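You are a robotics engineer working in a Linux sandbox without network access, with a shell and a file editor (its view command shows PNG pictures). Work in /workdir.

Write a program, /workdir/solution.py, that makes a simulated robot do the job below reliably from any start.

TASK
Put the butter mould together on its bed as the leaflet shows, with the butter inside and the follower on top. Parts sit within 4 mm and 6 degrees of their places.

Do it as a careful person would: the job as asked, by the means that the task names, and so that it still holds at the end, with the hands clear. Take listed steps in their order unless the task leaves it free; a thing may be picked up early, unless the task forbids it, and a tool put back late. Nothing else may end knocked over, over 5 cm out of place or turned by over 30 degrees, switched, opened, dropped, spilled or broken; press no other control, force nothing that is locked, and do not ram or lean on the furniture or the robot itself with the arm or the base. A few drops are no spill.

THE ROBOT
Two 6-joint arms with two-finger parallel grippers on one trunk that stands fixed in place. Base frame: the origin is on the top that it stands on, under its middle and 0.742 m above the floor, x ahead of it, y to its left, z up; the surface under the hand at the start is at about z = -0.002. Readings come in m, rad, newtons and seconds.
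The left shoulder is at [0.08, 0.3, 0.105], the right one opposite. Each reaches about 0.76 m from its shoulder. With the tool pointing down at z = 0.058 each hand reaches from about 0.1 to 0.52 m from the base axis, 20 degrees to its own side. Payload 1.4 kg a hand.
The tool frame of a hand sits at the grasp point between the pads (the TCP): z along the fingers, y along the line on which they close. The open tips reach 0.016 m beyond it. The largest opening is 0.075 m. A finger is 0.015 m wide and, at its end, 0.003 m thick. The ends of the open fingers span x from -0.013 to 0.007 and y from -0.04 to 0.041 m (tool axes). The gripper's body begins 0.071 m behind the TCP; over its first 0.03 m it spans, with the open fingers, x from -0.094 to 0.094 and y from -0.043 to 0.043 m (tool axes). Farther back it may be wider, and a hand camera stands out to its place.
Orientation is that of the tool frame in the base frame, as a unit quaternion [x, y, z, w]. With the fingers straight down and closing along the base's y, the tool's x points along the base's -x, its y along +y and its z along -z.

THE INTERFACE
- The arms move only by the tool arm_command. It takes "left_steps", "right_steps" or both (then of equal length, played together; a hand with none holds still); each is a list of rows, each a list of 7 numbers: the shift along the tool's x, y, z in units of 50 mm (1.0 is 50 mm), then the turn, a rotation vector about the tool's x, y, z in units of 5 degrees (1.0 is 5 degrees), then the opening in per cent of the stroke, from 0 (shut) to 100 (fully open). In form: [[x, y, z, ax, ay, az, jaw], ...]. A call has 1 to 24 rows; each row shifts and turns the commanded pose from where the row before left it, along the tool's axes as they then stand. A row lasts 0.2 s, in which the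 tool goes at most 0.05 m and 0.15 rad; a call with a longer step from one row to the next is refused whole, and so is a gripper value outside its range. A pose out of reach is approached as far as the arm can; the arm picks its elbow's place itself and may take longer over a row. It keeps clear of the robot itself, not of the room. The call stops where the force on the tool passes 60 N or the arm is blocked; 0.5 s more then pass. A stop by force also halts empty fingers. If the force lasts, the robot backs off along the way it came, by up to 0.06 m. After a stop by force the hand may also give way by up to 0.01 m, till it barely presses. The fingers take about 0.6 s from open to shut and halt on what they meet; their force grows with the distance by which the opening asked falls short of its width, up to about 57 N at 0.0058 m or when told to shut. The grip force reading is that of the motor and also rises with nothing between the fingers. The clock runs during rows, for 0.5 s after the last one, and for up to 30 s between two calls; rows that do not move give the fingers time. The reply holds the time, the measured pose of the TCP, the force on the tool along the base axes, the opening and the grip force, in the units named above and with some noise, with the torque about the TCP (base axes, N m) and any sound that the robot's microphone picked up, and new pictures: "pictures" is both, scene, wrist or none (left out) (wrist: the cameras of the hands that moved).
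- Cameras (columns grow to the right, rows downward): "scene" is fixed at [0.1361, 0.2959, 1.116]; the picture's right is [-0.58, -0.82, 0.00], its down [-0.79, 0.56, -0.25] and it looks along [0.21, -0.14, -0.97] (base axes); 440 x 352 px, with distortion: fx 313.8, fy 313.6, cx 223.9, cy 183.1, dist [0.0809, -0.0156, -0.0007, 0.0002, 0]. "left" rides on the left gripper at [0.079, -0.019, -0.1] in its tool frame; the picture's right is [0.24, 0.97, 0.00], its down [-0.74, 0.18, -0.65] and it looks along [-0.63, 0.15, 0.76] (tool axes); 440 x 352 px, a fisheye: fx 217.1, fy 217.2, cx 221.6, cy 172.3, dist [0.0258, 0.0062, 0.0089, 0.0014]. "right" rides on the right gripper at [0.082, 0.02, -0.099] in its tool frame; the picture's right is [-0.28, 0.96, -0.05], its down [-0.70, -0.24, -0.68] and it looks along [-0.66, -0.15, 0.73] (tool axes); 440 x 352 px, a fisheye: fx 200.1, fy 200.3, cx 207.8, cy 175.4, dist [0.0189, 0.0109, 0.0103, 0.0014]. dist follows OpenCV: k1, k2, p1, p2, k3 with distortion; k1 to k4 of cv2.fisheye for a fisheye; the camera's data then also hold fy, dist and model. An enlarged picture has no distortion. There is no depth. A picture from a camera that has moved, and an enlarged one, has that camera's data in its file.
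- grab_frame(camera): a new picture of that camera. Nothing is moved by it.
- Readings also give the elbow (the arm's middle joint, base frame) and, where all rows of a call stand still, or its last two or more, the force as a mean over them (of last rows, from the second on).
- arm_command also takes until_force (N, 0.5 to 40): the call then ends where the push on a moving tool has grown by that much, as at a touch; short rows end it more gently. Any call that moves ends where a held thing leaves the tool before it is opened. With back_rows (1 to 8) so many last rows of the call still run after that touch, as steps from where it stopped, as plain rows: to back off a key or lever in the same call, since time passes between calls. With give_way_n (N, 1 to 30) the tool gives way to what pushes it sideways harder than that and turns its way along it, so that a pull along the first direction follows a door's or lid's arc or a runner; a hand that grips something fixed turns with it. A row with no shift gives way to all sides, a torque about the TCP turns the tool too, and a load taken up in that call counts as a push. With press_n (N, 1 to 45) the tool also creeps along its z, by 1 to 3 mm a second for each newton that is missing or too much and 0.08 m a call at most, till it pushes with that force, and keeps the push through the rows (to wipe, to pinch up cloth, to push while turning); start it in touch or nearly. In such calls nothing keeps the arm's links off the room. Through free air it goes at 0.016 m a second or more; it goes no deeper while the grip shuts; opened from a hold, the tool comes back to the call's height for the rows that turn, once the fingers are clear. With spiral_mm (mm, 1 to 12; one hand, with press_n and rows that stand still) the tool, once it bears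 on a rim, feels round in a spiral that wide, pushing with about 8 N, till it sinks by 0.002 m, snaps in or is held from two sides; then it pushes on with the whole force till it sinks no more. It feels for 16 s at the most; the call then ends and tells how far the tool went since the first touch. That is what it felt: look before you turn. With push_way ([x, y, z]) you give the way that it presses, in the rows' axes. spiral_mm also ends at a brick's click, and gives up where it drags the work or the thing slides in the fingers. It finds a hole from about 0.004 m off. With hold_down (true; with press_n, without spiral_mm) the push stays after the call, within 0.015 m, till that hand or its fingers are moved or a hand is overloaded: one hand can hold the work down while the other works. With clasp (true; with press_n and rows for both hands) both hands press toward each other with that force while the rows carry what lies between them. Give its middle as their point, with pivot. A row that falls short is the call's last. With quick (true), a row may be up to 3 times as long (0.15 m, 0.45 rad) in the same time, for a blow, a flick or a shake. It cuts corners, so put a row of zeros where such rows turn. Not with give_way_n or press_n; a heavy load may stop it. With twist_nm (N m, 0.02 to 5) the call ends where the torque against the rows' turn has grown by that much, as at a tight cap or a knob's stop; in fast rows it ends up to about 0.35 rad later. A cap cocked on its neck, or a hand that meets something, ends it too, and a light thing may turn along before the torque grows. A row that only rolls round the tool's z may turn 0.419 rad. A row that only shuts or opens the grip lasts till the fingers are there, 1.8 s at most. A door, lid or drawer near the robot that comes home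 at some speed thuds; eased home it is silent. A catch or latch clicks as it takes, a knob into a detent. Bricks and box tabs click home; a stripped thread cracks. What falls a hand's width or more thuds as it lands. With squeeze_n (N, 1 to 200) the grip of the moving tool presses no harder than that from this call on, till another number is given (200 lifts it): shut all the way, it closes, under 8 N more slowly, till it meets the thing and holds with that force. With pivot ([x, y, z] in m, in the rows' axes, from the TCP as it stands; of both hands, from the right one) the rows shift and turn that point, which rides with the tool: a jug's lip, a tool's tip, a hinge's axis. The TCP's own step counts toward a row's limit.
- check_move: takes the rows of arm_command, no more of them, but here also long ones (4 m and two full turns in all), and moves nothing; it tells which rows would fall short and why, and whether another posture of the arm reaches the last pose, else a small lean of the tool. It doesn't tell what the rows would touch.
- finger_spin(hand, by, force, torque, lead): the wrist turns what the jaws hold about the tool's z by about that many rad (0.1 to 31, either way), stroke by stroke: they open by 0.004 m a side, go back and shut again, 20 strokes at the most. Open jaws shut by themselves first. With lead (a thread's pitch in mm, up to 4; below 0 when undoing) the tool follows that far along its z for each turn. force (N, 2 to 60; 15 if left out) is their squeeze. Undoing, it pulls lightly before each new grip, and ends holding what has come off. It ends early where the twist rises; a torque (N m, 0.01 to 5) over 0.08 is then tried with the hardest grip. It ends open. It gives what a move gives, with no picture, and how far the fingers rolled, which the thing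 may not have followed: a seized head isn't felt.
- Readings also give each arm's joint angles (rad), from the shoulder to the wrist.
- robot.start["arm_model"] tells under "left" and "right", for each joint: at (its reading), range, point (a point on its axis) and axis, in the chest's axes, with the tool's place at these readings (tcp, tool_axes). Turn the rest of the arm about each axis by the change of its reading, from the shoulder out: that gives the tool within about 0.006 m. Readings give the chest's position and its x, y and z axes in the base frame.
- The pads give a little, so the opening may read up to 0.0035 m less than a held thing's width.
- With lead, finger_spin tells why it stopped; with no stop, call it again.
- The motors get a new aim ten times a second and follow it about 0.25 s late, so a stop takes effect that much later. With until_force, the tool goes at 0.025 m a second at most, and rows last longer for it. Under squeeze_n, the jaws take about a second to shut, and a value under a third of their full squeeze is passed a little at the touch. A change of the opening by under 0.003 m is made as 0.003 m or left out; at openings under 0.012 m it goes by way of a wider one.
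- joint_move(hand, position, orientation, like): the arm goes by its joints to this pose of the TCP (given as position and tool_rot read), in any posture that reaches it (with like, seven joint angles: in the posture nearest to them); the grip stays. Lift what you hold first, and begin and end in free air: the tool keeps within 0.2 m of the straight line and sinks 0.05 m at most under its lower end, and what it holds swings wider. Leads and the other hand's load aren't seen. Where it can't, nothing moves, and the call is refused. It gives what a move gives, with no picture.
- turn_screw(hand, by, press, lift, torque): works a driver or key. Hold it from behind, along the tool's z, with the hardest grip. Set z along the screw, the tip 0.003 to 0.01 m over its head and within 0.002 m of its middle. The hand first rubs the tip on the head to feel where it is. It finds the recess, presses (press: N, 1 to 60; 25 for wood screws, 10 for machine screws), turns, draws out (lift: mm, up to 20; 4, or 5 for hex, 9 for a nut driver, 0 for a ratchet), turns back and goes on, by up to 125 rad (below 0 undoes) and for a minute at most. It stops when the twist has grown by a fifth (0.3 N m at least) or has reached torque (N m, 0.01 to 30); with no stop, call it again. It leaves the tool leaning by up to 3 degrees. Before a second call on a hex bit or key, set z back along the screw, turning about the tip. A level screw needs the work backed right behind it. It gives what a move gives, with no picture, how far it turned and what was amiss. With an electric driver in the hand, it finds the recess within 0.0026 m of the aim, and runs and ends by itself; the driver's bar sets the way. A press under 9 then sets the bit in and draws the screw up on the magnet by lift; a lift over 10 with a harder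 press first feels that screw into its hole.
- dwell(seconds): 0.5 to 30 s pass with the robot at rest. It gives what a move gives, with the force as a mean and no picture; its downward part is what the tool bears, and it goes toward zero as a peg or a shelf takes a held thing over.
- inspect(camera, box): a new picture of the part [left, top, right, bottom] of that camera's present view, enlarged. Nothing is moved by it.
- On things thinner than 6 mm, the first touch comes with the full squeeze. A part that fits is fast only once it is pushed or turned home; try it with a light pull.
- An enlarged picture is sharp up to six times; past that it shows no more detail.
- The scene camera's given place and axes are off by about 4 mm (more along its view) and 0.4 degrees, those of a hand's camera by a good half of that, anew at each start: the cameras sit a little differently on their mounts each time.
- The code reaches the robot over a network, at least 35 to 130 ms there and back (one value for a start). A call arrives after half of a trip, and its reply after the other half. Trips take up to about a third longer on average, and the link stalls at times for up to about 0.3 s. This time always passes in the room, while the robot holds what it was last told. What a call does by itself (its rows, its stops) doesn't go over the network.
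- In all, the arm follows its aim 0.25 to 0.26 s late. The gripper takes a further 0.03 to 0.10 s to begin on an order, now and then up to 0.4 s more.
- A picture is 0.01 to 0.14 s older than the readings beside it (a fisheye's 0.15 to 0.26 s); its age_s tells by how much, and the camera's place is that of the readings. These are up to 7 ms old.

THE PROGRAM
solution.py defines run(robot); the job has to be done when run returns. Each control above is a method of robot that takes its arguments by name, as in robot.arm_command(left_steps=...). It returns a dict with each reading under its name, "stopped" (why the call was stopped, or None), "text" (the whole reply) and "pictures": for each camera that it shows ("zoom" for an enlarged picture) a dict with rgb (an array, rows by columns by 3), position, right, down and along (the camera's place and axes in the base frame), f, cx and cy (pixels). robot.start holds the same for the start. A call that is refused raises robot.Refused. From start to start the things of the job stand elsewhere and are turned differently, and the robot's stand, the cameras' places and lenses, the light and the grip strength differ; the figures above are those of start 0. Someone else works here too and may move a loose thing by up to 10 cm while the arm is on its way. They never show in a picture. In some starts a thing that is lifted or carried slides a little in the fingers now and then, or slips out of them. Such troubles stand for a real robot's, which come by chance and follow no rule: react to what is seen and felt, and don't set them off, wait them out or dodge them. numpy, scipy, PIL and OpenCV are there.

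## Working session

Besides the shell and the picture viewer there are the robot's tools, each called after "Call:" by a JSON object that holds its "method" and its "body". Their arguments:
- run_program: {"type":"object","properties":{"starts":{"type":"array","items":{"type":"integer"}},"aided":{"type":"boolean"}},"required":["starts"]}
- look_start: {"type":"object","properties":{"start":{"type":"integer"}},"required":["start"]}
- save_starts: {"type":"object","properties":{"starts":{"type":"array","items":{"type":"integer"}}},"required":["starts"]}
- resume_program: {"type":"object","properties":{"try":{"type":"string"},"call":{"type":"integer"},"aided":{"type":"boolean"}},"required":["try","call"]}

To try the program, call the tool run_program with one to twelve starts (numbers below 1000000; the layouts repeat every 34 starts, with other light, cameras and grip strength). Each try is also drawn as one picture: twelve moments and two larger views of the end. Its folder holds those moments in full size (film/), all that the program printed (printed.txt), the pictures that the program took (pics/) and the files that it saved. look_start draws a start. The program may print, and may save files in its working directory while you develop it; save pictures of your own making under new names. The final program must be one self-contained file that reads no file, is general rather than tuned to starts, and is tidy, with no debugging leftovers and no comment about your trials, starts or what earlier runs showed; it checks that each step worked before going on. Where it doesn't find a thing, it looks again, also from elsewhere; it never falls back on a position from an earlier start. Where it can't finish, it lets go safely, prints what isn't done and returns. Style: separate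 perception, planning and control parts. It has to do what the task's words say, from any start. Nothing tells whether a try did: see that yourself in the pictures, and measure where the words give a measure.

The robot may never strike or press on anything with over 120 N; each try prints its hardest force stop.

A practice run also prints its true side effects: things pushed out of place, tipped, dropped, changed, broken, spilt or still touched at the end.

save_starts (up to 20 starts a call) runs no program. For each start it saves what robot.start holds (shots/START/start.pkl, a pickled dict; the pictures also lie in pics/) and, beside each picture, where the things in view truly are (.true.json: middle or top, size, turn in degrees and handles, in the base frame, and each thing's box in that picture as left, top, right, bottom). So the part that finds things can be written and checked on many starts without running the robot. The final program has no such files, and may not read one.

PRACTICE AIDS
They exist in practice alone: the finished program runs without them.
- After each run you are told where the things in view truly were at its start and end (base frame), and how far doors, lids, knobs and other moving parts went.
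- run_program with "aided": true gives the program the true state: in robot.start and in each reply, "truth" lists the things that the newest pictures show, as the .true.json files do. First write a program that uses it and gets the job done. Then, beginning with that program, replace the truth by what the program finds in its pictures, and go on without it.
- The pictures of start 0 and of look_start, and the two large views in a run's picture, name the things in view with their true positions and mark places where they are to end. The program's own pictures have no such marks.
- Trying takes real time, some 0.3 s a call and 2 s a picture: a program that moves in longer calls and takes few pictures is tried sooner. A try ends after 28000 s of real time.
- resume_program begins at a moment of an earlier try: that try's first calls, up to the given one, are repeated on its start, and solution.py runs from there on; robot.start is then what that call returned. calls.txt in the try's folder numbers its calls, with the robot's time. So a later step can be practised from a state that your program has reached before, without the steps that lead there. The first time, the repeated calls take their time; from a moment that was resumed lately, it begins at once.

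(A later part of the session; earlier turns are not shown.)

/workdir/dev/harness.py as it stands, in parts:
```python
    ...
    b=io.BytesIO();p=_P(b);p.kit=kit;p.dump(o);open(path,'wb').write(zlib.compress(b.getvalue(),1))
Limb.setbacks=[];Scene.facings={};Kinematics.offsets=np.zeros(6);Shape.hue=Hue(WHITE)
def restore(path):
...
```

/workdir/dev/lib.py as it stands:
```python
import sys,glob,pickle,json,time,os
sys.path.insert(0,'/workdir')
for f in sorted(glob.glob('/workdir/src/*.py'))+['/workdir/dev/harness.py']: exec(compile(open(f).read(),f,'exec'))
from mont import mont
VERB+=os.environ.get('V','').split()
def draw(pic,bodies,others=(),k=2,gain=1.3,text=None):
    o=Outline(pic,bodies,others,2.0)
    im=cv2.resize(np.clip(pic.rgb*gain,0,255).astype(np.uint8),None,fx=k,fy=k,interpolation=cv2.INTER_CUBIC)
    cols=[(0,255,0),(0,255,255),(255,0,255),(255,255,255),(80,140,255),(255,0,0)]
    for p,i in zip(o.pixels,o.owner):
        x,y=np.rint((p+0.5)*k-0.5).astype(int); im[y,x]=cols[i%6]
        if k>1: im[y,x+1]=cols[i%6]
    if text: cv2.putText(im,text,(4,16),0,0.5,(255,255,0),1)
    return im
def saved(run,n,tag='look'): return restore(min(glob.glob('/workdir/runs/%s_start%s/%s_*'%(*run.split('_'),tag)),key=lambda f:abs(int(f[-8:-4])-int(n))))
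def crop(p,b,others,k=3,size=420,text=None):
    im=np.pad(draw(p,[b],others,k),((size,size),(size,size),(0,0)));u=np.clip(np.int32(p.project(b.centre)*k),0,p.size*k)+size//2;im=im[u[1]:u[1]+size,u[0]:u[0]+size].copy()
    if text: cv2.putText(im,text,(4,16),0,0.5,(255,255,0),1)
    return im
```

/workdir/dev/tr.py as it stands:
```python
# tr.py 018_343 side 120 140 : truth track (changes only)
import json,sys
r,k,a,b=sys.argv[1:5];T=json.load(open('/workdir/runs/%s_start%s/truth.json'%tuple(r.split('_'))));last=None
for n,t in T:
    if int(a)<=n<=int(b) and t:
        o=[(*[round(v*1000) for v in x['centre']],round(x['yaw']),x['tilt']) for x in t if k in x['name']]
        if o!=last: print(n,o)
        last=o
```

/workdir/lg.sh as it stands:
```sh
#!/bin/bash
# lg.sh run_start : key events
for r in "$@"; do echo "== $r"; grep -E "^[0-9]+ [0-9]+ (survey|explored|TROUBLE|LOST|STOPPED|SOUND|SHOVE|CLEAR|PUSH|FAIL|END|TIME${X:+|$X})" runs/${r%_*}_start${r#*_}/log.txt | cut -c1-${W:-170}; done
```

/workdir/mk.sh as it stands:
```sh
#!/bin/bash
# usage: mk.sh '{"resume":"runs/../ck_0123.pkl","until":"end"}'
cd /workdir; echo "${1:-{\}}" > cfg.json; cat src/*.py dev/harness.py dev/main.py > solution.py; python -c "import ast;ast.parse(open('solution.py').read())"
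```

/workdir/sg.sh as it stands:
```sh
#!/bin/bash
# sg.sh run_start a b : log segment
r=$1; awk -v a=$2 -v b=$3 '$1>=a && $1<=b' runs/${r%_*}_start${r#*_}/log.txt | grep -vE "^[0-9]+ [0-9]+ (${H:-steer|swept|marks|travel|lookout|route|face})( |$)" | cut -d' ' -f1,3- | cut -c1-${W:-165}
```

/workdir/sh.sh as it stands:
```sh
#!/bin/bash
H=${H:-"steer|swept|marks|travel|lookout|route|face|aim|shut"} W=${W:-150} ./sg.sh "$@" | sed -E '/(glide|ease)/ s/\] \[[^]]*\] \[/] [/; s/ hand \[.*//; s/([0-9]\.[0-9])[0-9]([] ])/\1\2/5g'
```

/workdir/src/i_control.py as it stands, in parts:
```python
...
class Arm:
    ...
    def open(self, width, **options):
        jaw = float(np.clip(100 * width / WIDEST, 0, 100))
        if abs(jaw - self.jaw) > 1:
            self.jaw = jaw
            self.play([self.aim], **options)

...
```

```bash
cd /workdir; X="pinch|LEG|released|placed" ./lg.sh 050_366; rm -rf runs/049*/pics runs/050*/pics
```

```text
== 050_366
499 4 LEG bar left 6.34 <0.0 9.6 31.2 119.3 -119.3 15.7> <312.1 6.4 -3.4 -0.1 -0.6 134.6> <189.4 245.7 44.6 0.0 0.0 -37.5>
559 122 placed bar True [0.47 0.69 -0.04] 0.42
565 130 released bar [[[-16.51 0.85 0.80] 0.66]]
565 131 PUSH bar 16.50 left 1.03
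590 188 LEG pin left 4.79 <10.0 0.0 1.0 -0.0 -90.0 -0.0> <22.0 124.8 5.7 -4.0 -87.6 -4.1> <189.9 1.5 7.8 -102.3 -27.4 -116.7>
630 262 placed pin True [1.80 -0.57 0.66] 0.16
636 268 released pin []
636 280 LEG pin left 1.90 <7.8 -0.0 6.4 -166.3 0.0 68.9> <159.7 -57.9 9.1 -102.0 -27.6 -116.6> <415.4 290.6 94.0 1.9 -0.6 142.5>
678 348 placed pin True [0.22 0.15 0.41] 0.06
683 354 released pin [[[0.13 0.60 0.86] 0.43]]
683 378 LEG pin left 10.31 <5.0 8.7 -0.8 41.6 -72.1 49.6> <132.4 330.0 7.9 15.2 -82.4 -7.4> <189.9 -58.5 7.8 74.9 74.9 116.7>
704 415 TROUBLE the left hand is held up
717 450 LEG pin left 11.75 <5.0 8.7 0.1 44.2 -76.5 48.2> <132.4 329.7 8.6 15.3 -80.8 -7.0> <210.1 -21.5 7.8 58.9 -58.9 -24.6>
768 537 STOPPED stopped in row 2 (left hand): the held thing left the tool; the commanded pose is now the measured one
768 537 TROUBLE stopped in row 2 (left hand): the held thing left the tool; the commanded pose is now the measured one
770 538 LOST pin <192.1 -27.1 15.5 73.8 74.4 116.8>
770 538 FAIL Traceback (most recent call last):
779 551 END <315.4 258.2 20.5 -0.0 -0.0 -127.5> 1.06 sid 1.2/0.2 sid 0.7/0.6 end 0.1/0.0 end 0.1/0.0 bar 0.9/1.4 bar 0.6/0.7 pin 0.9/0.0
779 551 TIME real 551 wait 408 sim 916
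```

```bash
cd /workdir && sed -i 's/^Limb.setbacks=\[\];/Hands.butter_slips=0;Limb.setbacks=[];/' dev/harness.py && ./mk.sh '{"resume":"runs/046_start345/ck_1092.pkl","cap":1700}'; ./sh.sh 050_366 683 770 | cut -c1-170
```

```text
683 look pin  3 0.62 146 0.66 0.01 all 0.54 body [-0.7 0.2 0.8 -0.1 -0.3 -0.0]
683 released pin [[[0.13 0.60 0.86] 0.43]]
683 LEG pin left 10.31 <5.0 8.7 -0.8 41.6 -72.1 49.6> <132.4 330.0 7.9 15.2 -82.4 -7.4> <189.9 -58.5 7.8 74.9 74.9 116.7>
691 look pin  4 0.57 540 0.75 1.00 all 0.53 body [0.2 0.0 -0.2 0.1 1.5 0.0]
693 glide [0.76 1.56 -0.86 0.43 -0.1 -0.1] [-0.1 0.6 0.2]
697 look pin  4 0.61 534 0.78 1.00 all 0.55 body [0.1 0.0 -0.2 -0.0 -0.2 0.1]
699 glide [0.09 -0.61 -0.23 -0.20 0.1 -0.1] [-0.2 -0.4 -1.1]
704 glide [-0.14 -5.89 -5.93 -0.35 0.0 -0.4] [6.8 13.1 15.9]
704 TROUBLE the left hand is held up
707 glide [1.19 2.00 0.11 0.34 0.0 0.0] [0.3 -0.9 0.0]
717 look pin  4 0.57 617 0.73 1.00 all 0.58 body [0.3 -0.2 0.5 0.1 0.2 -0.0]
717 LEG pin left 11.75 <5.0 8.7 0.1 44.2 -76.5 48.2> <132.4 329.7 8.6 15.3 -80.8 -7.0> <210.1 -21.5 7.8 58.9 -58.9 -24.6>
724 look pin  4 0.57 535 0.75 1.00 all 0.56 body [-0.7 0.0 -0.1 0.1 -0.0 0.1]
726 glide [0.39 0.82 -0.49 0.40 -0.2 0.0] [0.4 -0.3 0.6]
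730 look pin  4 0.60 566 0.81 1.00 all 0.56 body [0.2 -0.0 -0.1 -0.1 0.0 0.0]
735 glide [0.18 0.08 -0.10 -0.21 -0.1 -0.1] [-0.1 0.6 0.1]
740 glide [1.46 -3.64 -6.27 0.02 -1.2 0.1] [0.7 12.6 14.5]
744 glide [0.89 1.58 -0.24 -0.01 0.2 0.1] [1.0 0.3 -1.0]
748 look pin held 4 0.72 390 0.39 0.91 all 0.60 body [0.4 -2.5 1.1 1.3 -0.0 0.4]
748 BRING False 4.80 <9.8 17.0 0.5 43.3 -74.5 48.5> <189.9 -28.5 7.8 74.9 74.9 116.7>
757 look pin held 4 0.69 341 0.59 0.91 all 0.69 body [-0.7 -0.9 0.0 -0.7 -0.3 -0.0]
758 glide [0.05 0.46 -1.19 0.24 -0.0 -0.2] [0.1 -1.9 -1.3]
760 glide [0.16 -0.89 0.65 -0.17 -0.0 0.2] [0.4 0.4 -1.5]
764 look pin held 4 0.65 357 0.45 0.91 all 0.65 body [-0.0 -0.0 -0.0 -0.0 0.0 0.0]
765 glide [0.02 0.68 -0.09 0.07 -0.0 0.0] [-0.4 0.0 -0.9]
766 ease 1 2 [0.36 -1.29 0.41 -0.04 -0.0 0.0] [-0.5 -0.5 -0.4]
767 ease 2 2 [0.21 -0.66 -0.60 -0.04 -0.0 0.0] [-0.6 -1.4 1.0]
768 STOPPED stopped in row 2 (left hand): the held thing left the tool; the commanded pose is now the measured one
768 TROUBLE stopped in row 2 (left hand): the held thing left the tool; the commanded pose is now the measured one
770 LOST pin <192.1 -27.1 15.5 73.8 74.4 116.8>
770 FAIL Traceback (most recent call last):
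```

Call:
{"method": "resume_program", "body": {"try": "046_start345", "call": 1092, "aided": true}}

```text
start 345: the program ran to its end; ended at 1932 s after 660 calls; force stops 0; side effects: bm butter broken; picture: runs/051_start345/film.png
truly, at the start (base frame, m): long mould side middle [0.5, -0.03, 0.03], turned -84.0 degrees; short mould end middle [0.431, 0.019, 0.025], turned 96.0 degrees; tie bar middle [0.477, -0.229, 0.003], turned 50.0 degrees; brass pin middle [0.162, -0.123, -0.002], turned -119.0 degrees; long mould side middle [0.551, -0.025, 0.03], turned -84.0 degrees; short mould end middle [0.443, -0.092, 0.025], turned 96.0 degrees; tie bar middle [0.406, -0.312, 0.003], turned -106.0 degrees; brass pin middle [0.191, -0.314, -0.002], turned 164.0 degrees; butter pat middle [0.233, 0.228, 0.014], turned -22.0 degrees; knobbed follower middle [0.14, 0.022, 0.018], turned 79.0 degrees; marble slab middle [0.387, 0.192, -0.005], turned -70.0 degrees; butter mould leaflet middle [0.633, 0.335, 0.113], turned -93.0 degrees; pin holder middle [0.151, -0.174, 0.007], turned -66.0 degrees; board holder middle [0.494, -0.03, 0.0], turned -84.0 degrees; buttermilk jug middle [0.707, -0.498, 0.096], turned 117.0 degrees
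truly, at the end (base frame, m): long mould side middle [0.254, -0.038, 0.039], turned -87.0 degrees; short mould end middle [0.295, -0.096, 0.043], turned 2.0 degrees; tie bar middle [0.288, 0.046, 0.048], turned -87.0 degrees; brass pin middle [0.352, -0.118, 0.034], turned 10.0 degrees; long mould side middle [0.329, -0.036, 0.039], turned 92.0 degrees; short mould end middle [0.289, 0.023, 0.043], turned 2.0 degrees; tie bar middle [0.295, -0.121, 0.048], turned -87.0 degrees; brass pin middle [0.344, 0.049, 0.034], turned 17.0 degrees; butter pat middle [0.287, -0.028, 0.064], turned 92.0 degrees; knobbed follower middle [0.322, -0.29, 0.018], turned -83.0 degrees; pin holder middle [0.151, -0.176, 0.007], turned -66.0 degrees; marble slab middle [0.387, 0.192, -0.005], turned -70.0 degrees; board holder middle [0.494, -0.029, 0.0], turned -84.0 degrees; butter mould leaflet middle [0.633, 0.335, 0.113], turned -93.0 degrees
Not in place: butter, follower.
```

```bash
cd /workdir && X="pinch|LEG|released|BRING" ./lg.sh 051_345
```

```text
== 051_345
1092 1 LEG butter left 3.84 <0.4 -0.0 44.5 -0.0 -170.0 -0.0> <226.6 225.7 -2.8 -2.3 0.6 -21.9> <140.0 140.0 -4.4 0.0 0.0 45.0>
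1114 31 pinch 53.59 2.00 52.10 1.48
1123 42 pinch 53.58 2.00 48.30 2.80
1128 48 BRING False 3.81 <-1.3 -3.0 43.8 -0.1 -169.6 -0.1> <140.0 140.0 -4.4 0.0 0.0 45.0>
1156 89 released butter []
1156 89 LEG butter right 1.26 <-2.4 0.0 48.2 0.0 170.0 0.0> <143.5 137.5 -3.8 0.8 -1.9 45.4> <284.8 -36.7 54.3 0.0 0.0 92.4>
1182 123 pinch 53.59 2.00 49.70 1.85
1183 125 STOPPED stopped in row 5 (right hand): the held thing left the tool; the commanded pose is now the measured one
1183 125 TROUBLE stopped in row 5 (right hand): the held thing left the tool; the commanded pose is now the measured one
1187 128 LOST butter <145.2 145.7 43.4 -0.5 -3.7 46.0>
1217 155 explored []
1217 155 LEG butter left 1.83 <-3.7 0.0 47.6 0.0 160.0 -0.0> <140.8 140.8 -4.1 0.7 2.8 -134.1> <284.8 -36.7 54.3 0.0 0.0 -87.6>
1239 188 pinch 53.59 2.50 49.10 0.93
1248 197 pinch 50.03 2.50 48.60 1.55
1257 206 pinch 50.03 2.50 48.30 1.74
1258 208 STOPPED stopped in row 5 (left hand): the held thing left the tool; the commanded pose is now the measured one
1258 208 TROUBLE stopped in row 5 (left hand): the held thing left the tool; the commanded pose is now the measured one
1261 210 LOST butter <146.6 128.4 39.1 -0.7 -3.2 -134.0>
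1293 240 explored []
1293 241 LEG butter left 2.27 <2.4 0.0 48.2 179.3 0.0 -15.7> <144.4 139.2 -3.6 -0.0 -0.1 -134.3> <284.8 -36.7 54.3 0.0 0.0 92.4>
1315 270 pinch 53.59 3.00 49.40 0.98
1324 278 pinch 50.38 3.00 48.30 2.16
1333 288 pinch 50.38 3.00 48.30 2.35
1334 290 STOPPED stopped in row 5 (left hand): the held thing left the tool; the commanded pose is now the measured one
1334 290 TROUBLE stopped in row 5 (left hand): the held thing left the tool; the commanded pose is now the measured one
1336 291 LOST butter <148.3 132.5 37.5 4.1 -3.2 -134.9>
1371 322 explored []
1371 323 LEG butter left 2.81 <2.4 0.0 51.2 179.3 0.0 -15.7> <141.8 142.3 -4.8 1.2 -1.9 45.2> <284.8 -36.7 50.2 0.0 0.0 92.4>
1390 354 pinch 53.59 3.00 49.40 0.70
1399 363 pinch 50.10 3.00 48.30 2.11
1408 374 pinch 50.10 3.00 48.10 2.26
1409 376 STOPPED stopped in row 5 (left hand): the held thing left the tool; the commanded pose is now the measured one
1409 376 TROUBLE stopped in row 5 (left hand): the held thing left the tool; the commanded pose is now the measured one
1411 378 LOST butter <143.7 132.0 28.2 -2.1 1.3 44.2>
1445 410 explored []
1445 410 LEG butter left 2.74 <-4.9 0.0 49.9 0.0 150.0 -0.0> <141.5 142.8 -3.9 -0.8 1.7 -134.9> <284.8 -36.7 50.2 0.0 0.0 -87.6>
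1469 444 pinch 53.59 3.00 49.40 1.82
1478 451 pinch 51.22 3.00 49.10 2.01
1487 460 pinch 51.11 3.00 49.10 2.03
1496 468 pinch 51.11 3.00 49.10 2.10
1497 470 STOPPED stopped in row 5 (left hand): the held thing left the tool; the commanded pose is now the measured one
1497 470 TROUBLE stopped in row 5 (left hand): the held thing left the tool; the commanded pose is now the measured one
1500 472 LOST butter <145.5 128.7 39.2 1.0 -9.3 -135.7>
1534 504 explored []
1534 504 LEG butter right 2.96 <2.4 0.0 48.2 179.3 0.0 -15.7> <139.9 143.7 -5.0 -0.8 1.9 -135.2> <284.8 -36.7 50.2 0.0 0.0 -87.6>
1555 536 pinch 53.59 3.00 48.90 0.93
1564 545 pinch 49.83 3.00 49.40 0.62
1573 555 pinch 49.83 3.00 49.70 0.59
1582 565 pinch 49.83 3.00 47.30 2.08
1587 572 STOPPED stopped in row 1 (right hand): the held thing left the tool; the commanded pose is now the measured one
1587 572 TROUBLE stopped in row 1 (right hand): the held thing left the tool; the commanded pose is now the measured one
1591 575 LOST butter <146.0 151.9 25.5 3.6 2.9 -134.4>
1624 611 explored []
1624 612 LEG butter left 3.43 <-2.4 0.0 51.2 0.0 170.0 0.0> <141.5 139.5 -3.6 3.0 -9.2 -131.8> <284.8 -36.7 50.2 0.0 0.0 -87.6>
1645 643 pinch 53.59 3.00 48.30 0.89
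1654 652 pinch 49.19 3.00 48.60 0.66
1663 662 pinch 49.19 3.00 47.30 1.95
1672 672 pinch 49.19 3.00 46.20 3.18
1683 686 released butter []
1683 686 LEG butter right 3.29 <3.7 -0.0 50.7 -177.3 0.0 31.3> <137.5 145.2 -3.7 -0.9 -0.5 -132.3> <284.8 -36.7 50.2 0.0 0.0 -87.6>
1705 716 pinch 53.59 3.00 47.00 2.56
1710 723 BRING False 1.81 <-2.8 -2.9 47.3 -177.8 1.2 26.5> <284.8 -36.7 54.3 0.0 0.0 -87.6>
1744 783 released butter [[[-3.18 -1.37 0.29] 8.83]]
1744 783 FAIL cap
1752 795 END <284.8 -36.7 17.9 0.0 0.0 -87.6> 1.01 sid 0.4/0.2 sid 0.8/0.2 end 0.5/0.2 end 1.0/0.6 bar 0.6/1.1 bar 0.9/0.8 pin 0.7/0.0 pin 1.0/0.0 but 3.5/8.8
1752 795 TIME real 795 wait 673 sim 1932
```

```bash
cd /workdir && rm -rf runs/051*/pics; cat > dev/bw.py <<'E'
import glob,re,sys,numpy as np
for f in sorted(glob.glob('/workdir/runs/0[2-9]*/log.txt')):
    L=open(f).read().split('\n');on=False;fz=[];sh=[];kind=None;sl=0;osl=0
    for l in L:
        w=l.split()
        if len(w)<3: continue
        if w[2]=='LEG': kind=w[3];on=False;g=float(w[8])
        if w[2]=='STOPPED' and 'left the tool' in l: osl+=kind!='butter'
        if kind!='butter': continue
        if w[2]=='shut' and 40<float(w[3])<62: last=w[4]
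        if w[2]=='BRING' and not on: on=True;sh.append('%s/%.0f'%(last[:-1],float(w[7])-g))
        if w[2]=='STOPPED': sh.append('X' if on else last[:-1]+'X');on=False
        if w[2] in('ease','released'): on=None if on else on
        if w[2]=='glide' and on: fz.append(float(w[-1][:-1]))
    if sh: print(f.split('/')[3],'fz %.1f'%np.mean(fz or [0]),len(fz),'otherslips',osl,*sh)
E
python dev/bw.py
```

```text
025_start345 fz -4.3 6 otherslips 0 4.3/13 X 6.5/1 4.6/8 X 4.6/8 7.6/2
025_start347 fz -3.4 3 otherslips 0 4.9/-1 7.6/-2
026_start354 fz -4.1 6 otherslips 0 3.0/-0 3.5/3
026_start357 fz -3.3 3 otherslips 2 9.0/0
027_start349 fz -2.6 3 otherslips 0 3.8X 3.6/-1
027_start351 fz -3.3 3 otherslips 0 8.3/-3
027_start352 fz -3.1 3 otherslips 0 3.0/-0
027_start355 fz -1.7 3 otherslips 1 4.4/-1
027_start359 fz -2.0 3 otherslips 0 4.9/-2
028_start360 fz -2.8 3 otherslips 0 4.8/3
028_start361 fz -0.9 3 otherslips 0 4.7/3
028_start362 fz -1.5 6 otherslips 0 6.7X 5.5/-2 6.3/-1
028_start367 fz -4.5 6 otherslips 2 6.7/-0 3.8/0
028_start368 fz -3.3 3 otherslips 1 4.3/2
028_start369 fz -1.1 3 otherslips 2 4.7/2
028_start371 fz -1.1 3 otherslips 1 2.8/1
030_start341 fz -1.7 3 otherslips 1 4.6/2
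030_start343 fz -1.4 3 otherslips 0 8.3/3
030_start352 fz -2.8 3 otherslips 0 4.2/-2
030_start356 fz -3.0 3 otherslips 3 3.3/2
030_start358 fz -1.9 3 otherslips 0 4.5/2
030_start364 fz -2.0 3 otherslips 0 6.5/6
030_start365 fz -1.7 3 otherslips 0 7.6/3
046_start342 fz -2.1 3 otherslips 0 3.9/-0
046_start343 fz -1.5 3 otherslips 0 3.2/0
046_start344 fz -3.1 3 otherslips 0 2.7/-0
046_start345 fz -3.9 6 otherslips 4 5.0X 4.3/9 X 2.3X 3.7/11 X 2.7X 4.6X 4.4/3 3.6X 4.5X 6.5/1
046_start346 fz -3.1 3 otherslips 0 1.6/3
046_start347 fz -2.8 3 otherslips 1 4.7X 1.5X 2.7/-1
046_start348 fz -1.0 3 otherslips 0 2.5/-1
046_start365 fz -1.3 3 otherslips 0 1.6/2
051_start345 fz -3.9 6 otherslips 0 6.6/-1 4.0X 4.2X 4.9X 4.5X 5.0X 4.8X 5.1/-3
```

```bash
cd /workdir && ./sh.sh 051_345 1705 1745 | cut -c1-170; cat dev/look.py; python dev/tr.py 051_345 "butter" 1700 1760 | tail -8
```

```text
1705 pinch 53.59 3.00 47.00 2.56
1707 glide [0.44 -0.50 -0.12 0.12 0.1 0.0] [-0.7 -1.6 -4.1]
1710 look butter held 3 0.45 284 0.89 0.99 all 0.47 body [1.5 1.9 3.7 0.1 3.4 0.6]
1710 follow bar 0.26 60 [1.07 0.37 -0.46 -0.0 -0.3 -1.5]
1710 BRING False 1.81 <-2.8 -2.9 47.3 -177.8 1.2 26.5> <284.8 -36.7 54.3 0.0 0.0 -87.6>
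1715 look butter held 4 0.46 463 0.77 0.99 all 0.56 body [-0.2 0.7 -0.3 0.0 1.3 -0.5]
1716 glide [-0.59 0.68 1.26 0.13 0.0 -0.0] [0.8 -0.7 -4.9]
1718 glide [-0.27 -0.14 -0.41 -0.11 0.0 0.1] [-1.7 -2.1 -4.1]
1722 look butter held 4 0.46 477 0.77 0.98 all 0.53 body [-2.8 0.0 -1.5 -0.0 3.8 -0.0]
1726 glide [-0.50 -0.17 0.12 0.11 0.2 0.2] [0.5 0.2 -3.9]
1727 ease 1 2 [-0.26 -0.08 -0.89 -0.12 0.0 0.0] [0.6 -0.6 -3.8]
1729 ease 2 2 [-0.11 -0.10 -0.69 0.04 -0.0 0.0] [0.3 -1.2 -4.5]
1730 ease 1 2 [-0.27 -0.59 0.00 -0.38 0.2 0.1] [-0.4 0.6 -2.0]
1733 ease 2 2 [0.47 1.02 0.09 0.53 -0.1 0.1] [0.2 -0.5 -2.7]
1738 look butter held 4 0.07 368 0.35 0.92 all 0.49 body [0.2 -1.6 -0.1 -1.8 0.9 1.0]
1738 placed butter True [2.64 -0.39 -0.02] 0.66
1740 glide [-0.35 0.28 -3.08 -0.64 0.3 -0.2] [0.1 -0.1 -0.6]
1744 look butter  4 0.29 268 0.64 0.87 all 0.51 body [-3.2 -1.1 0.2 0.6 0.2 -8.8]
1744 released butter [[[-3.18 -1.37 0.29] 8.83]]
1744 FAIL cap
# usage: look.py run_dir n1 n2 ...   (re-measures saved looks, draws overlays)
exec(open('/workdir/dev/lib.py').read())
VERB+=os.environ.get('V','').split();ims=[]
for n in sys.argv[1:]:
    if '_' in n: RUN=n;continue
    S,b,limb,doubt,P=restore(min(glob.glob('runs/%s_start%s/look_*'%tuple(RUN.split('_'))),key=lambda f:abs(int(f[-8:-4])-int(n))))
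    t=time.time();ok=S.measure(b,limb,doubt,P) if not os.environ.get('RAW') else 0;print(n,ok,'%.1fs'%(time.time()-t),fmt(inverse(S.bed.local)@b.world))
    row=[draw(p,[b]+[m for m in S.marks() if m is not b],S.bodies,1,text=n) for p in P]
    ims+=row+[row[0]*0]*(4-len(row))
mont(ims,4,'/tmp/a.png')
1726 [(289, -36, 99, 92, 4), (633, 335, 113, -93, 0)]
1727 [(288, -35, 93, 93, 5), (633, 335, 113, -93, 0)]
1728 [(287, -37, 84, 92, 12), (633, 335, 113, -93, 0)]
1729 [(288, -34, 85, 92, 13), (633, 335, 113, -93, 0)]
1730 [(288, -28, 74, 93, 28), (633, 335, 113, -93, 0)]
1731 [(287, -27, 64, 93, 41), (633, 335, 113, -93, 0)]
1732 [(287, -27, 64, 92, 41), (633, 335, 113, -93, 0)]
1739 [(287, -28, 64, 92, 41), (633, 335, 113, -93, 0)]
```

```bash
cd /workdir && for r in 042_start343 043_start343 044_start343; do grep -h " SQ " runs/$r/log.txt | cut -c1-330 | head -3; done; python - <<'E'
import glob,re,numpy as np
R=[]
for f in glob.glob('/workdir/runs/045*/log.txt'):
    for l in open(f):
        if ' SQ ' in l:
            for g in l.split('|')[1:]:
                for i,m in enumerate(re.finditer(r'(-?\d+)>(-?\d+)/(\d+)( DENT([\d.]+))?',g)): R.append((i,int(m[1]),int(m[2]),int(m[3]),float(m[5] or 0)))
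R=np.array(R)
for lo in range(0,30,4):
    s=R[(R[:,1]>=lo)&(R[:,1]<lo+4)]
    if len(s): print(lo,len(s),'first',(s[:,0]==0).sum(),'depth pct',np.percentile(s[:,2],(0,10,50,90,100)),'F',s[:,3].mean().round(1),'dents',s[s[:,4]>0][:,[0,2,4]].tolist())
E
```

```text
166 269 SQ 2.10 2 | 1.7> 1.0/3 | 2.0> 2.2/4 | 2.2> 1.2/4 | 2.2> 2.2/5 | 2.2> 1.4/4 | 2.3> 2.3/5 | 2.3> 1.4/4 | 2.3> 1.7/3 | 1.7> 1.0/3 | 2.2> 2.2/4 | 2.2> 1.5/3 | 1.7> 1.0/2 | 2.2> 1.4/4 | 2.3> 1.5/3 | 1.7> 1.0/3 | 2.0> 1.4/2 | 2.3> again -0.1/2 | 1.8> 1.4/4 | 2.3> 1.5/4 | 2.5> 1.8/3 | 1.8> 1.0/3 | 2.2> 2.2/4
284 430 SQ 2.10 4 | 2.2> 1.4/3 | 2.3> 1.8/4 | 1.8> 3.4/7 2.2/3 | 2.2> 3.4/6 W55.0 | 2.7> 1.6/4 | 2.5> 1.9/4 | 1.9> 1.4/3 | 2.4> 1.9/3 | 1.7> 0.9/4 | 1.9> 6.5/16 5.6/3 W51.0 | 1.7> 1.9/4 | 1.9> 1.4/3 | 2.4> 1.1/5 | 2.0> 1.4/3 | 2.4> 1.7/4 | 1.7> 1.2/2 | 2.2> 1.7/0 W47.3 | 1.9> 2.3/3 | 2.3> 2.7/4 | 1.7> 3.1/6 | 2.2> 1.4/4 | 2.3> 3
364 543 SQ 1.30 1 | 1.5> 1.1/2 | 1.1> 0.8/1 | 0.8> 0.7/1 | 1.6> 1.8/4 | 0.8> 0.3/3 | 1.3> 1.6/3 | 1.8> 1.1/2 | 1.1> 1.6/3 | 1.6> 1.0/3 | 1.0> 1.5/3 | 1.5> 1.1/2 | 1.1> 0.7/2 | 1.8> 0.8/5 | 0.8> 1.3/3 | 1.3> 1.6/3 | 1.8> 1.8/4
180 315 SQ 1.20 1 | 1.7> 1.0/2.8 s1 | 1.0> 0.9/1.5 s0 | 0.7> 0.4/1.1 s1 | 0.9> 0.7/1.5 s0 | 0.6> 1.2/2.2 s-0 | 1.0> 1.5/3.0 s-0 | 1.5> 1.0/1.6 s1 | 0.9> 0.7/1.5 s-0 | 0.7> 0.6/0.9 s1 | 1.4> 0.9/2.0 s0 | 0.9> 0.6/1.6 s0 | 1.5> 1.8/3.8 s1 | 0.7> 0.6/1.3 s10 | 1.4> 1.5/3.6 s-0
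337 511 SQ 1.60 1 | 1.7> 1.8/3.9 | 1.8> again -0.2/0.9 | 1.7> 1.2/2.8 | 1.2> 0.9/1.6 | 1.8> again -1.4/1.3 | 1.7> 1.0/3.3 | 2.0> 1.4/3.0 | 1.4> 1.0/2.0 | 1.0> 0.6/2.2 | 1.7> 1.0/2.3 | 1.0> 0.7/2.0 | 1.7> 1.8/3.3 | 1.8> again -0.4/1.3 | 1.7> 1.2/2.6 | 1.2> 4.6 3.9/5.2 W54.4 | 1.4> 1.3/1.9 | 2.2> 1.4/3.6 | 1.4> 1.1/1.7 | 2.1> 1.6/
500 723 SQ 2.00 1 | 2.1> 1.6/3.2 | 1.6> 1.3/1.9 | 2.2> again -0.0/0.7 | 2.1> 1.4/1.9 | 2.6> again -0.6/1.4 | 2.2> 0.2/0.9 | 2.1> 1.6/2.4 | 1.6> 1.3/1.4 | 2.2> 1.4/3.7 | 2.4> 1.8/2.8 | 1.8> 1.3/2.5 | 2.2> again -0.0/1.2 | 2.1> again -1.1/0.9 | 1.9> 1.4/2.8 | 2.4> 1.8/2.9 | 1.8> 1.4/1.4 | 2.2> again -1.0/1.2 | 2.1> again -0.2/0.8 
297 430 SQ 2.10 2.50 | 1.6> 1.8/4 | 1.8> 1.4/2 | 2.3> 2.3/5 | 2.4> L 3.0/8 | 2.0> L 1.8/5 | 2.0> 1.4/3 | 2.4> 1.8/4 | 1.8> 1.4/3 | 2.1> 1.8/0 W50.7 | 2.0> 2.1/5 | 2.2> 1.4/3 | 2.5> L 2.4/6 | 2.3> L 2.4/0 W46.6 | 1.6> 1.3/1 | 2.4> 2.0/3 | 1.9> 1.6/2 | 2.6> 2.3/7 | 2.2> 2.4/5 | 2.6> 2.0/3 | 1.9> 1.6/2 | 1.6> 1.0/4 | 1.9> 1.6/3 | 2
457 653 SQ 2.10 4 | 2.1> 1.8/2 | 1.8> 1.7/1 | 1.6> 1.3/0 W34.2 | 2.2> 1.6/4 | 2.3> 0.8/6 | 1.8> 1.1/4 | 2.2> 1.6/3 | 2.5> 1.7/4 | 1.7> L 0.3/6 | 2.3> 2.2/6 | 2.2> 1.6/4 | 2.5> 2.4/8 | 2.3> L 2.8/14 | 2.2> 2.0/0 W31.5 | 1.9> L 1.4/2 | 2.3> 1.6/1 | 1.5> 2.5/1 | 2.5> 3.0/2 | 2.0> 2.7/1 | 1.9> 2.5/1 | 2.7> 1.4/0 W30.2 | 2.5> 2.5/6 |
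4 21 first 21 depth pct [ 2.  3. 13. 27. 40.] F 3.7 dents [[0.0, 40.0, 1.5]]
8 20 first 20 depth pct [ 3.   5.8 13.5 52.6 76. ] F 4.8 dents [[0.0, 58.0, 2.0], [0.0, 76.0, 5.5], [0.0, 52.0, 2.7]]
12 74 first 25 depth pct [-11.    7.3  13.   32.4  63. ] F 3.4 dents [[4.0, 63.0, 3.9], [1.0, 42.0, 1.6], [4.0, 38.0, 1.2]]
16 103 first 0 depth pct [-5.   7.2 13.  21.  38. ] F 3.5 dents []
20 83 first 0 depth pct [-3.   3.  16.  23.8 27. ] F 3.5 dents [[1.0, 27.0, 1.6]]
24 29 first 0 depth pct [-9.  11.8 18.  25.  27. ] F 3.6 dents [[1.0, 22.0, 1.4]]
```

```bash
cd /workdir && wc -l src/*.py && cat src/i_control.py
```

```text
   196 src/a_head.py
   236 src/b_shapes.py
   221 src/c_kit.py
   265 src/d_vision.py
   367 src/e_search.py
   541 src/f_scene.py
   176 src/g_room.py
   512 src/h_route.py
   184 src/i_control.py
   414 src/j_job.py
  3112 total


# ======================================================================================
# Control
# ======================================================================================

def strides(start, goal, length, angle):
    """Poses that lead evenly to the goal, in steps of at most this length and angle."""
    step = twist_between(start, goal)
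    count = int(max(norm(step[:3]) / length, norm(step[3:]) / angle)) + 1
    return [blend(start, goal, k / count) for k in range(1, count)] + [goal]


class Arm:
    """Moves one arm. The soft joints stop short of their aim, so the aim is set ahead by a lead."""

    ROW_UNITS = np.array([0.05] * 3 + [5 * DEG] * 3)
    MOST_LEAD = np.array([6 * MM, 6 * MM, 8 * MM] + [1.5 * DEG] * 3)
    STIFFNESS = np.array([80, 80, 80, 10, 10, 10])      # N m for a radian, of each joint
    FRICTION = np.array([0.2, 0.42, 0.33, 0.22, 0.25, 0.21]) * DEG      # how far short of its aim a joint stops
    BUTTER_STIFFNESS = 2.2 / MM

    def __init__(self, robot, limb, limbs):
        self.robot, self.limb, self.limbs = robot, limb, limbs
        self.aim, self.jaw = limb.stance.read, 100.0
        self.rebase()

    def braced(self, q):
        """The aims with which the joints bear the held part in these postures."""
        if not self.limb.held:
            return q
        heights = self.limb.kin.forward(q[..., None, :] + 1e-4 * np.eye(7, 6))[..., 2, :] @ self.limb.held.local[:, 3]
        return q + 9.81 * self.limb.load * (heights[..., :6] - heights[..., 6:]) / 1e-4 / self.STIFFNESS

    def rebase(self):
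        """Counts from where the tool has come to rest."""
        self.target, self.lead = self.limb.stance.read, np.zeros(6)

    def aim_for(self, q, coming_from):
        """The aim with which the free arm comes to rest in a posture."""
        return self.limb.kin.forward(self.braced(q) + self.FRICTION * np.tanh((q - coming_from) / (0.15 * DEG)))

    def settle(self, before):
        """Makes good the drift of the robot's own record of the aim, after a free move from the given aim."""
        self.rebase()
        likely = self.aim_for(*self.limb.kin.solve(np.array([self.target, self.target @ inverse(self.aim) @ before])))
        self.aim = blend(self.aim, likely, np.clip(size_of(twist_between(self.aim, likely)) / (5 * MM), 0.5, 1))

    def play(self, aims, **options):
        kin = self.limb.kin
        aims = [aim if aim is self.aim else kin.forward(np.clip(kin.solve(aim), *kin.limits())) for aim in aims]
        aims = [aim for a, b in zip([self.aim] + aims, aims) for aim in strides(a, b, 0.048, 0.148)]
        for first in range(0, len(aims), 24):
            some = np.array([self.aim, *aims[first:first + 24]])
            rows = [[*map(float, step), self.jaw] for step in twist_between(some[:-1], some[1:]).round(9) / self.ROW_UNITS]
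            try:
                reply = self.robot.arm_command(**{self.limb.hand + "_steps": rows}, **options)
            except self.robot.Refused as refusal:
                self.rebase()
                raise Trouble(str(refusal))
            for limb in self.limbs.values():
                limb.update(reply)
            fault = reply["stopped"] or "out of reach" in reply["text"] and "a pose was out of reach"
            self.aim = self.limb.reading(reply) if fault else some[-1]
            if reply["stopped"] or size_of(twist_between(self.aim, some[-1])) > 12 * MM:
                self.rebase()
                raise Trouble(fault)
        return reply

    def sweep(self, postures, pace=1.0):
        """Runs through joint readings, with a soft start and end."""
        kin = self.limb.kin
        poses = kin.forward(np.clip(self.braced(postures), *kin.limits()))
        poses[0] = self.aim
        steps = twist_between(poses[:-1], poses[1:])
        clock = np.append(0, np.cumsum(np.maximum(norm(steps[:, :3]) / 0.04, norm(steps[:, 3:]) / 0.14) + 1e-9)) / pace
        count = int(clock[-1]) + 3
        speeds = np.minimum(np.minimum(np.arange(count) + 1, count - np.arange(count)), 3)
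        places = np.interp(np.cumsum(speeds) / speeds.sum() * clock[-1], clock, np.arange(len(poses))) - 1e-9
        aims = [blend(poses[int(at)], poses[int(at) + 1], at % 1) for at in places]
        self.play(aims + aims[-1:])
        debug("swept", self.limb.hand, len(aims), md(twist_between(self.aim, self.limb.stance.read)))
        self.settle(aims[-3])

    def visit(self, postures):
        """Goes straight from one joint reading to the next."""
        stops = [self.limb.kin.solve(self.limb.stance.read)] + postures
        self.sweep(np.concatenate([np.linspace(a, b, 30) for a, b in zip(stops, stops[1:])]))

    def travel(self, path, pace=1.0):
        """Follows a planned path of true postures."""
        limb, kin = self.limb, self.limb.kin
        knots = np.linspace(0, len(path) - 1, 7).astype(int)
        offsets = kin.solve(np.array([limb.stance.read, *map(limb.reading_for, kin.forward(path[knots[1:]]))])) - path[knots]
        self.sweep(path + np.transpose([np.interp(np.arange(len(path)), knots, column) for column in offsets.T]), pace)

    def miss(self):
        """From the reading to the target, along and about the world's axes."""
        read = self.limb.stance.read
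        return np.append(self.target[:3, 3] - read[:3, 3], rotvec(self.target @ inverse(read)))

    def steer(self, target, tries, within, speed=0.008):
        self.target, miss = target, np.zeros(6)
        for _ in range(tries):
            plain = self.aim_for(*self.limb.kin.solve(np.array([target, self.limb.stance.read])))
            aim = pose(turn(*self.lead[3:])[:3, :3] @ plain[:3, :3], plain[:3, 3] + self.lead[:3])
            self.play(strides(self.aim, aim, speed, 8 * speed) + [aim])
            before, miss = miss, self.miss()
            gain = 0.35 if before[:3] @ miss[:3] < 0 else np.clip(size_of(miss) / (3.5 * MM), 0.35, 1)
            self.lead = np.clip(self.lead + gain * miss, -self.MOST_LEAD, self.MOST_LEAD)
            debug("steer", md(miss), md(self.lead))
            if size_of(miss) < within:
                break

    def glide(self, tool, within=np.inf):
        """Goes straight to a true pose through free air."""
        self.steer(self.limb.reading_for(tool), 5, within, 0.012)
        debug("glide", md(self.miss()), md(self.lead), REC.last[self.limb.hand + "_wrist_force"])
        if norm(self.miss()[:3]) > within + 7 * MM:
            raise Trouble("the %s hand is held up" % self.limb.hand)

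    def ease(self, tool, stride=0.008):
        """Leads the tool to a true pose through light touches; False where something stops it."""
        start, goal = self.target, self.limb.reading_for(tool)
        way = goal[:3, 3] - start[:3, 3]
        count = int(norm(way) / stride) + 1
        for k in range(1, count + 1):
            self.steer(blend(start, goal, k / count), 3 if k == count else 1, 1.0 * MM, 0.005)
            debug("ease", k, count, md(self.miss()), md(self.lead), REC.last[self.limb.hand + "_wrist_force"])
            if norm(self.miss()[:3]) > 5.5 * MM and not self.wiggle():
                return False
        return True

    def wiggle(self):
        """Rocks the tool while it goes on pushing; True if that has freed it."""
        way, aim = unit(self.miss()[:3]), self.aim
        rocks = []
        for k in range(14):
            size = np.sin(np.pi * (k + 1) / 14)
            aside, about = (np.sin(k * rate + np.arange(3) * 2.1) * size for rate in (1.1, 0.75))
            rocks.append(shift(*np.cross(way, aside) * 6 * MM) @ aim @ turn(*about * 1.5 * DEG))
        self.play(rocks)
        debug("wiggle", md(self.miss()), REC.last[self.limb.hand + "_wrist_force"])
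        return norm(self.miss()[:3]) < 4 * MM

    def relax(self):
        """Takes the push off whatever the tool touches."""
        self.lead = np.zeros(6)
        self.steer(self.limb.stance.read, 1, np.inf)

    def open(self, width, **options):
        jaw = float(np.clip(100 * width / WIDEST, 0, 100))
        if abs(jaw - self.jaw) > 1:
            self.jaw = jaw
            self.play([self.aim], **options)

    def shut(self, squeeze):
        self.jaw = 0.0
        self.play([self.aim] * 3, squeeze_n=squeeze)
        self.await_fingers()

    def pinch(self, width, depth):
        """Shuts lightly on butter. The jaws then go in steps of 3 mm: they start so that one ends about so deep.

        The first touch centres the pat, and is always a light one.
        """
        for attempt in range(5):
            self.open(width + 6 * MM - (depth if attempt else 2 * MM), squeeze_n=200)
            self.play([self.aim] * 2)
            self.shut(2 + (attempt > 2))
            felt = np.mean([self.play([self.aim])[self.limb.hand + "_finger_force"] for _ in range(4)]) / self.BUTTER_STIFFNESS
            debug("pinch", width / MM, depth / MM, self.limb.stance.opening / MM, felt / MM)
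            if felt > depth - (0.5 + 0.2 * attempt) * MM:
                break
            width = min(width, self.limb.stance.opening + felt)
            self.relax()

    def await_fingers(self):
        for _ in range(8):
            before = self.limb.stance.opening
            self.play([self.aim])
            if before - self.limb.stance.opening < MM:
                break
        debug("shut", self.limb.stance.opening / MM, REC.last[self.limb.hand + "_finger_force"])
```

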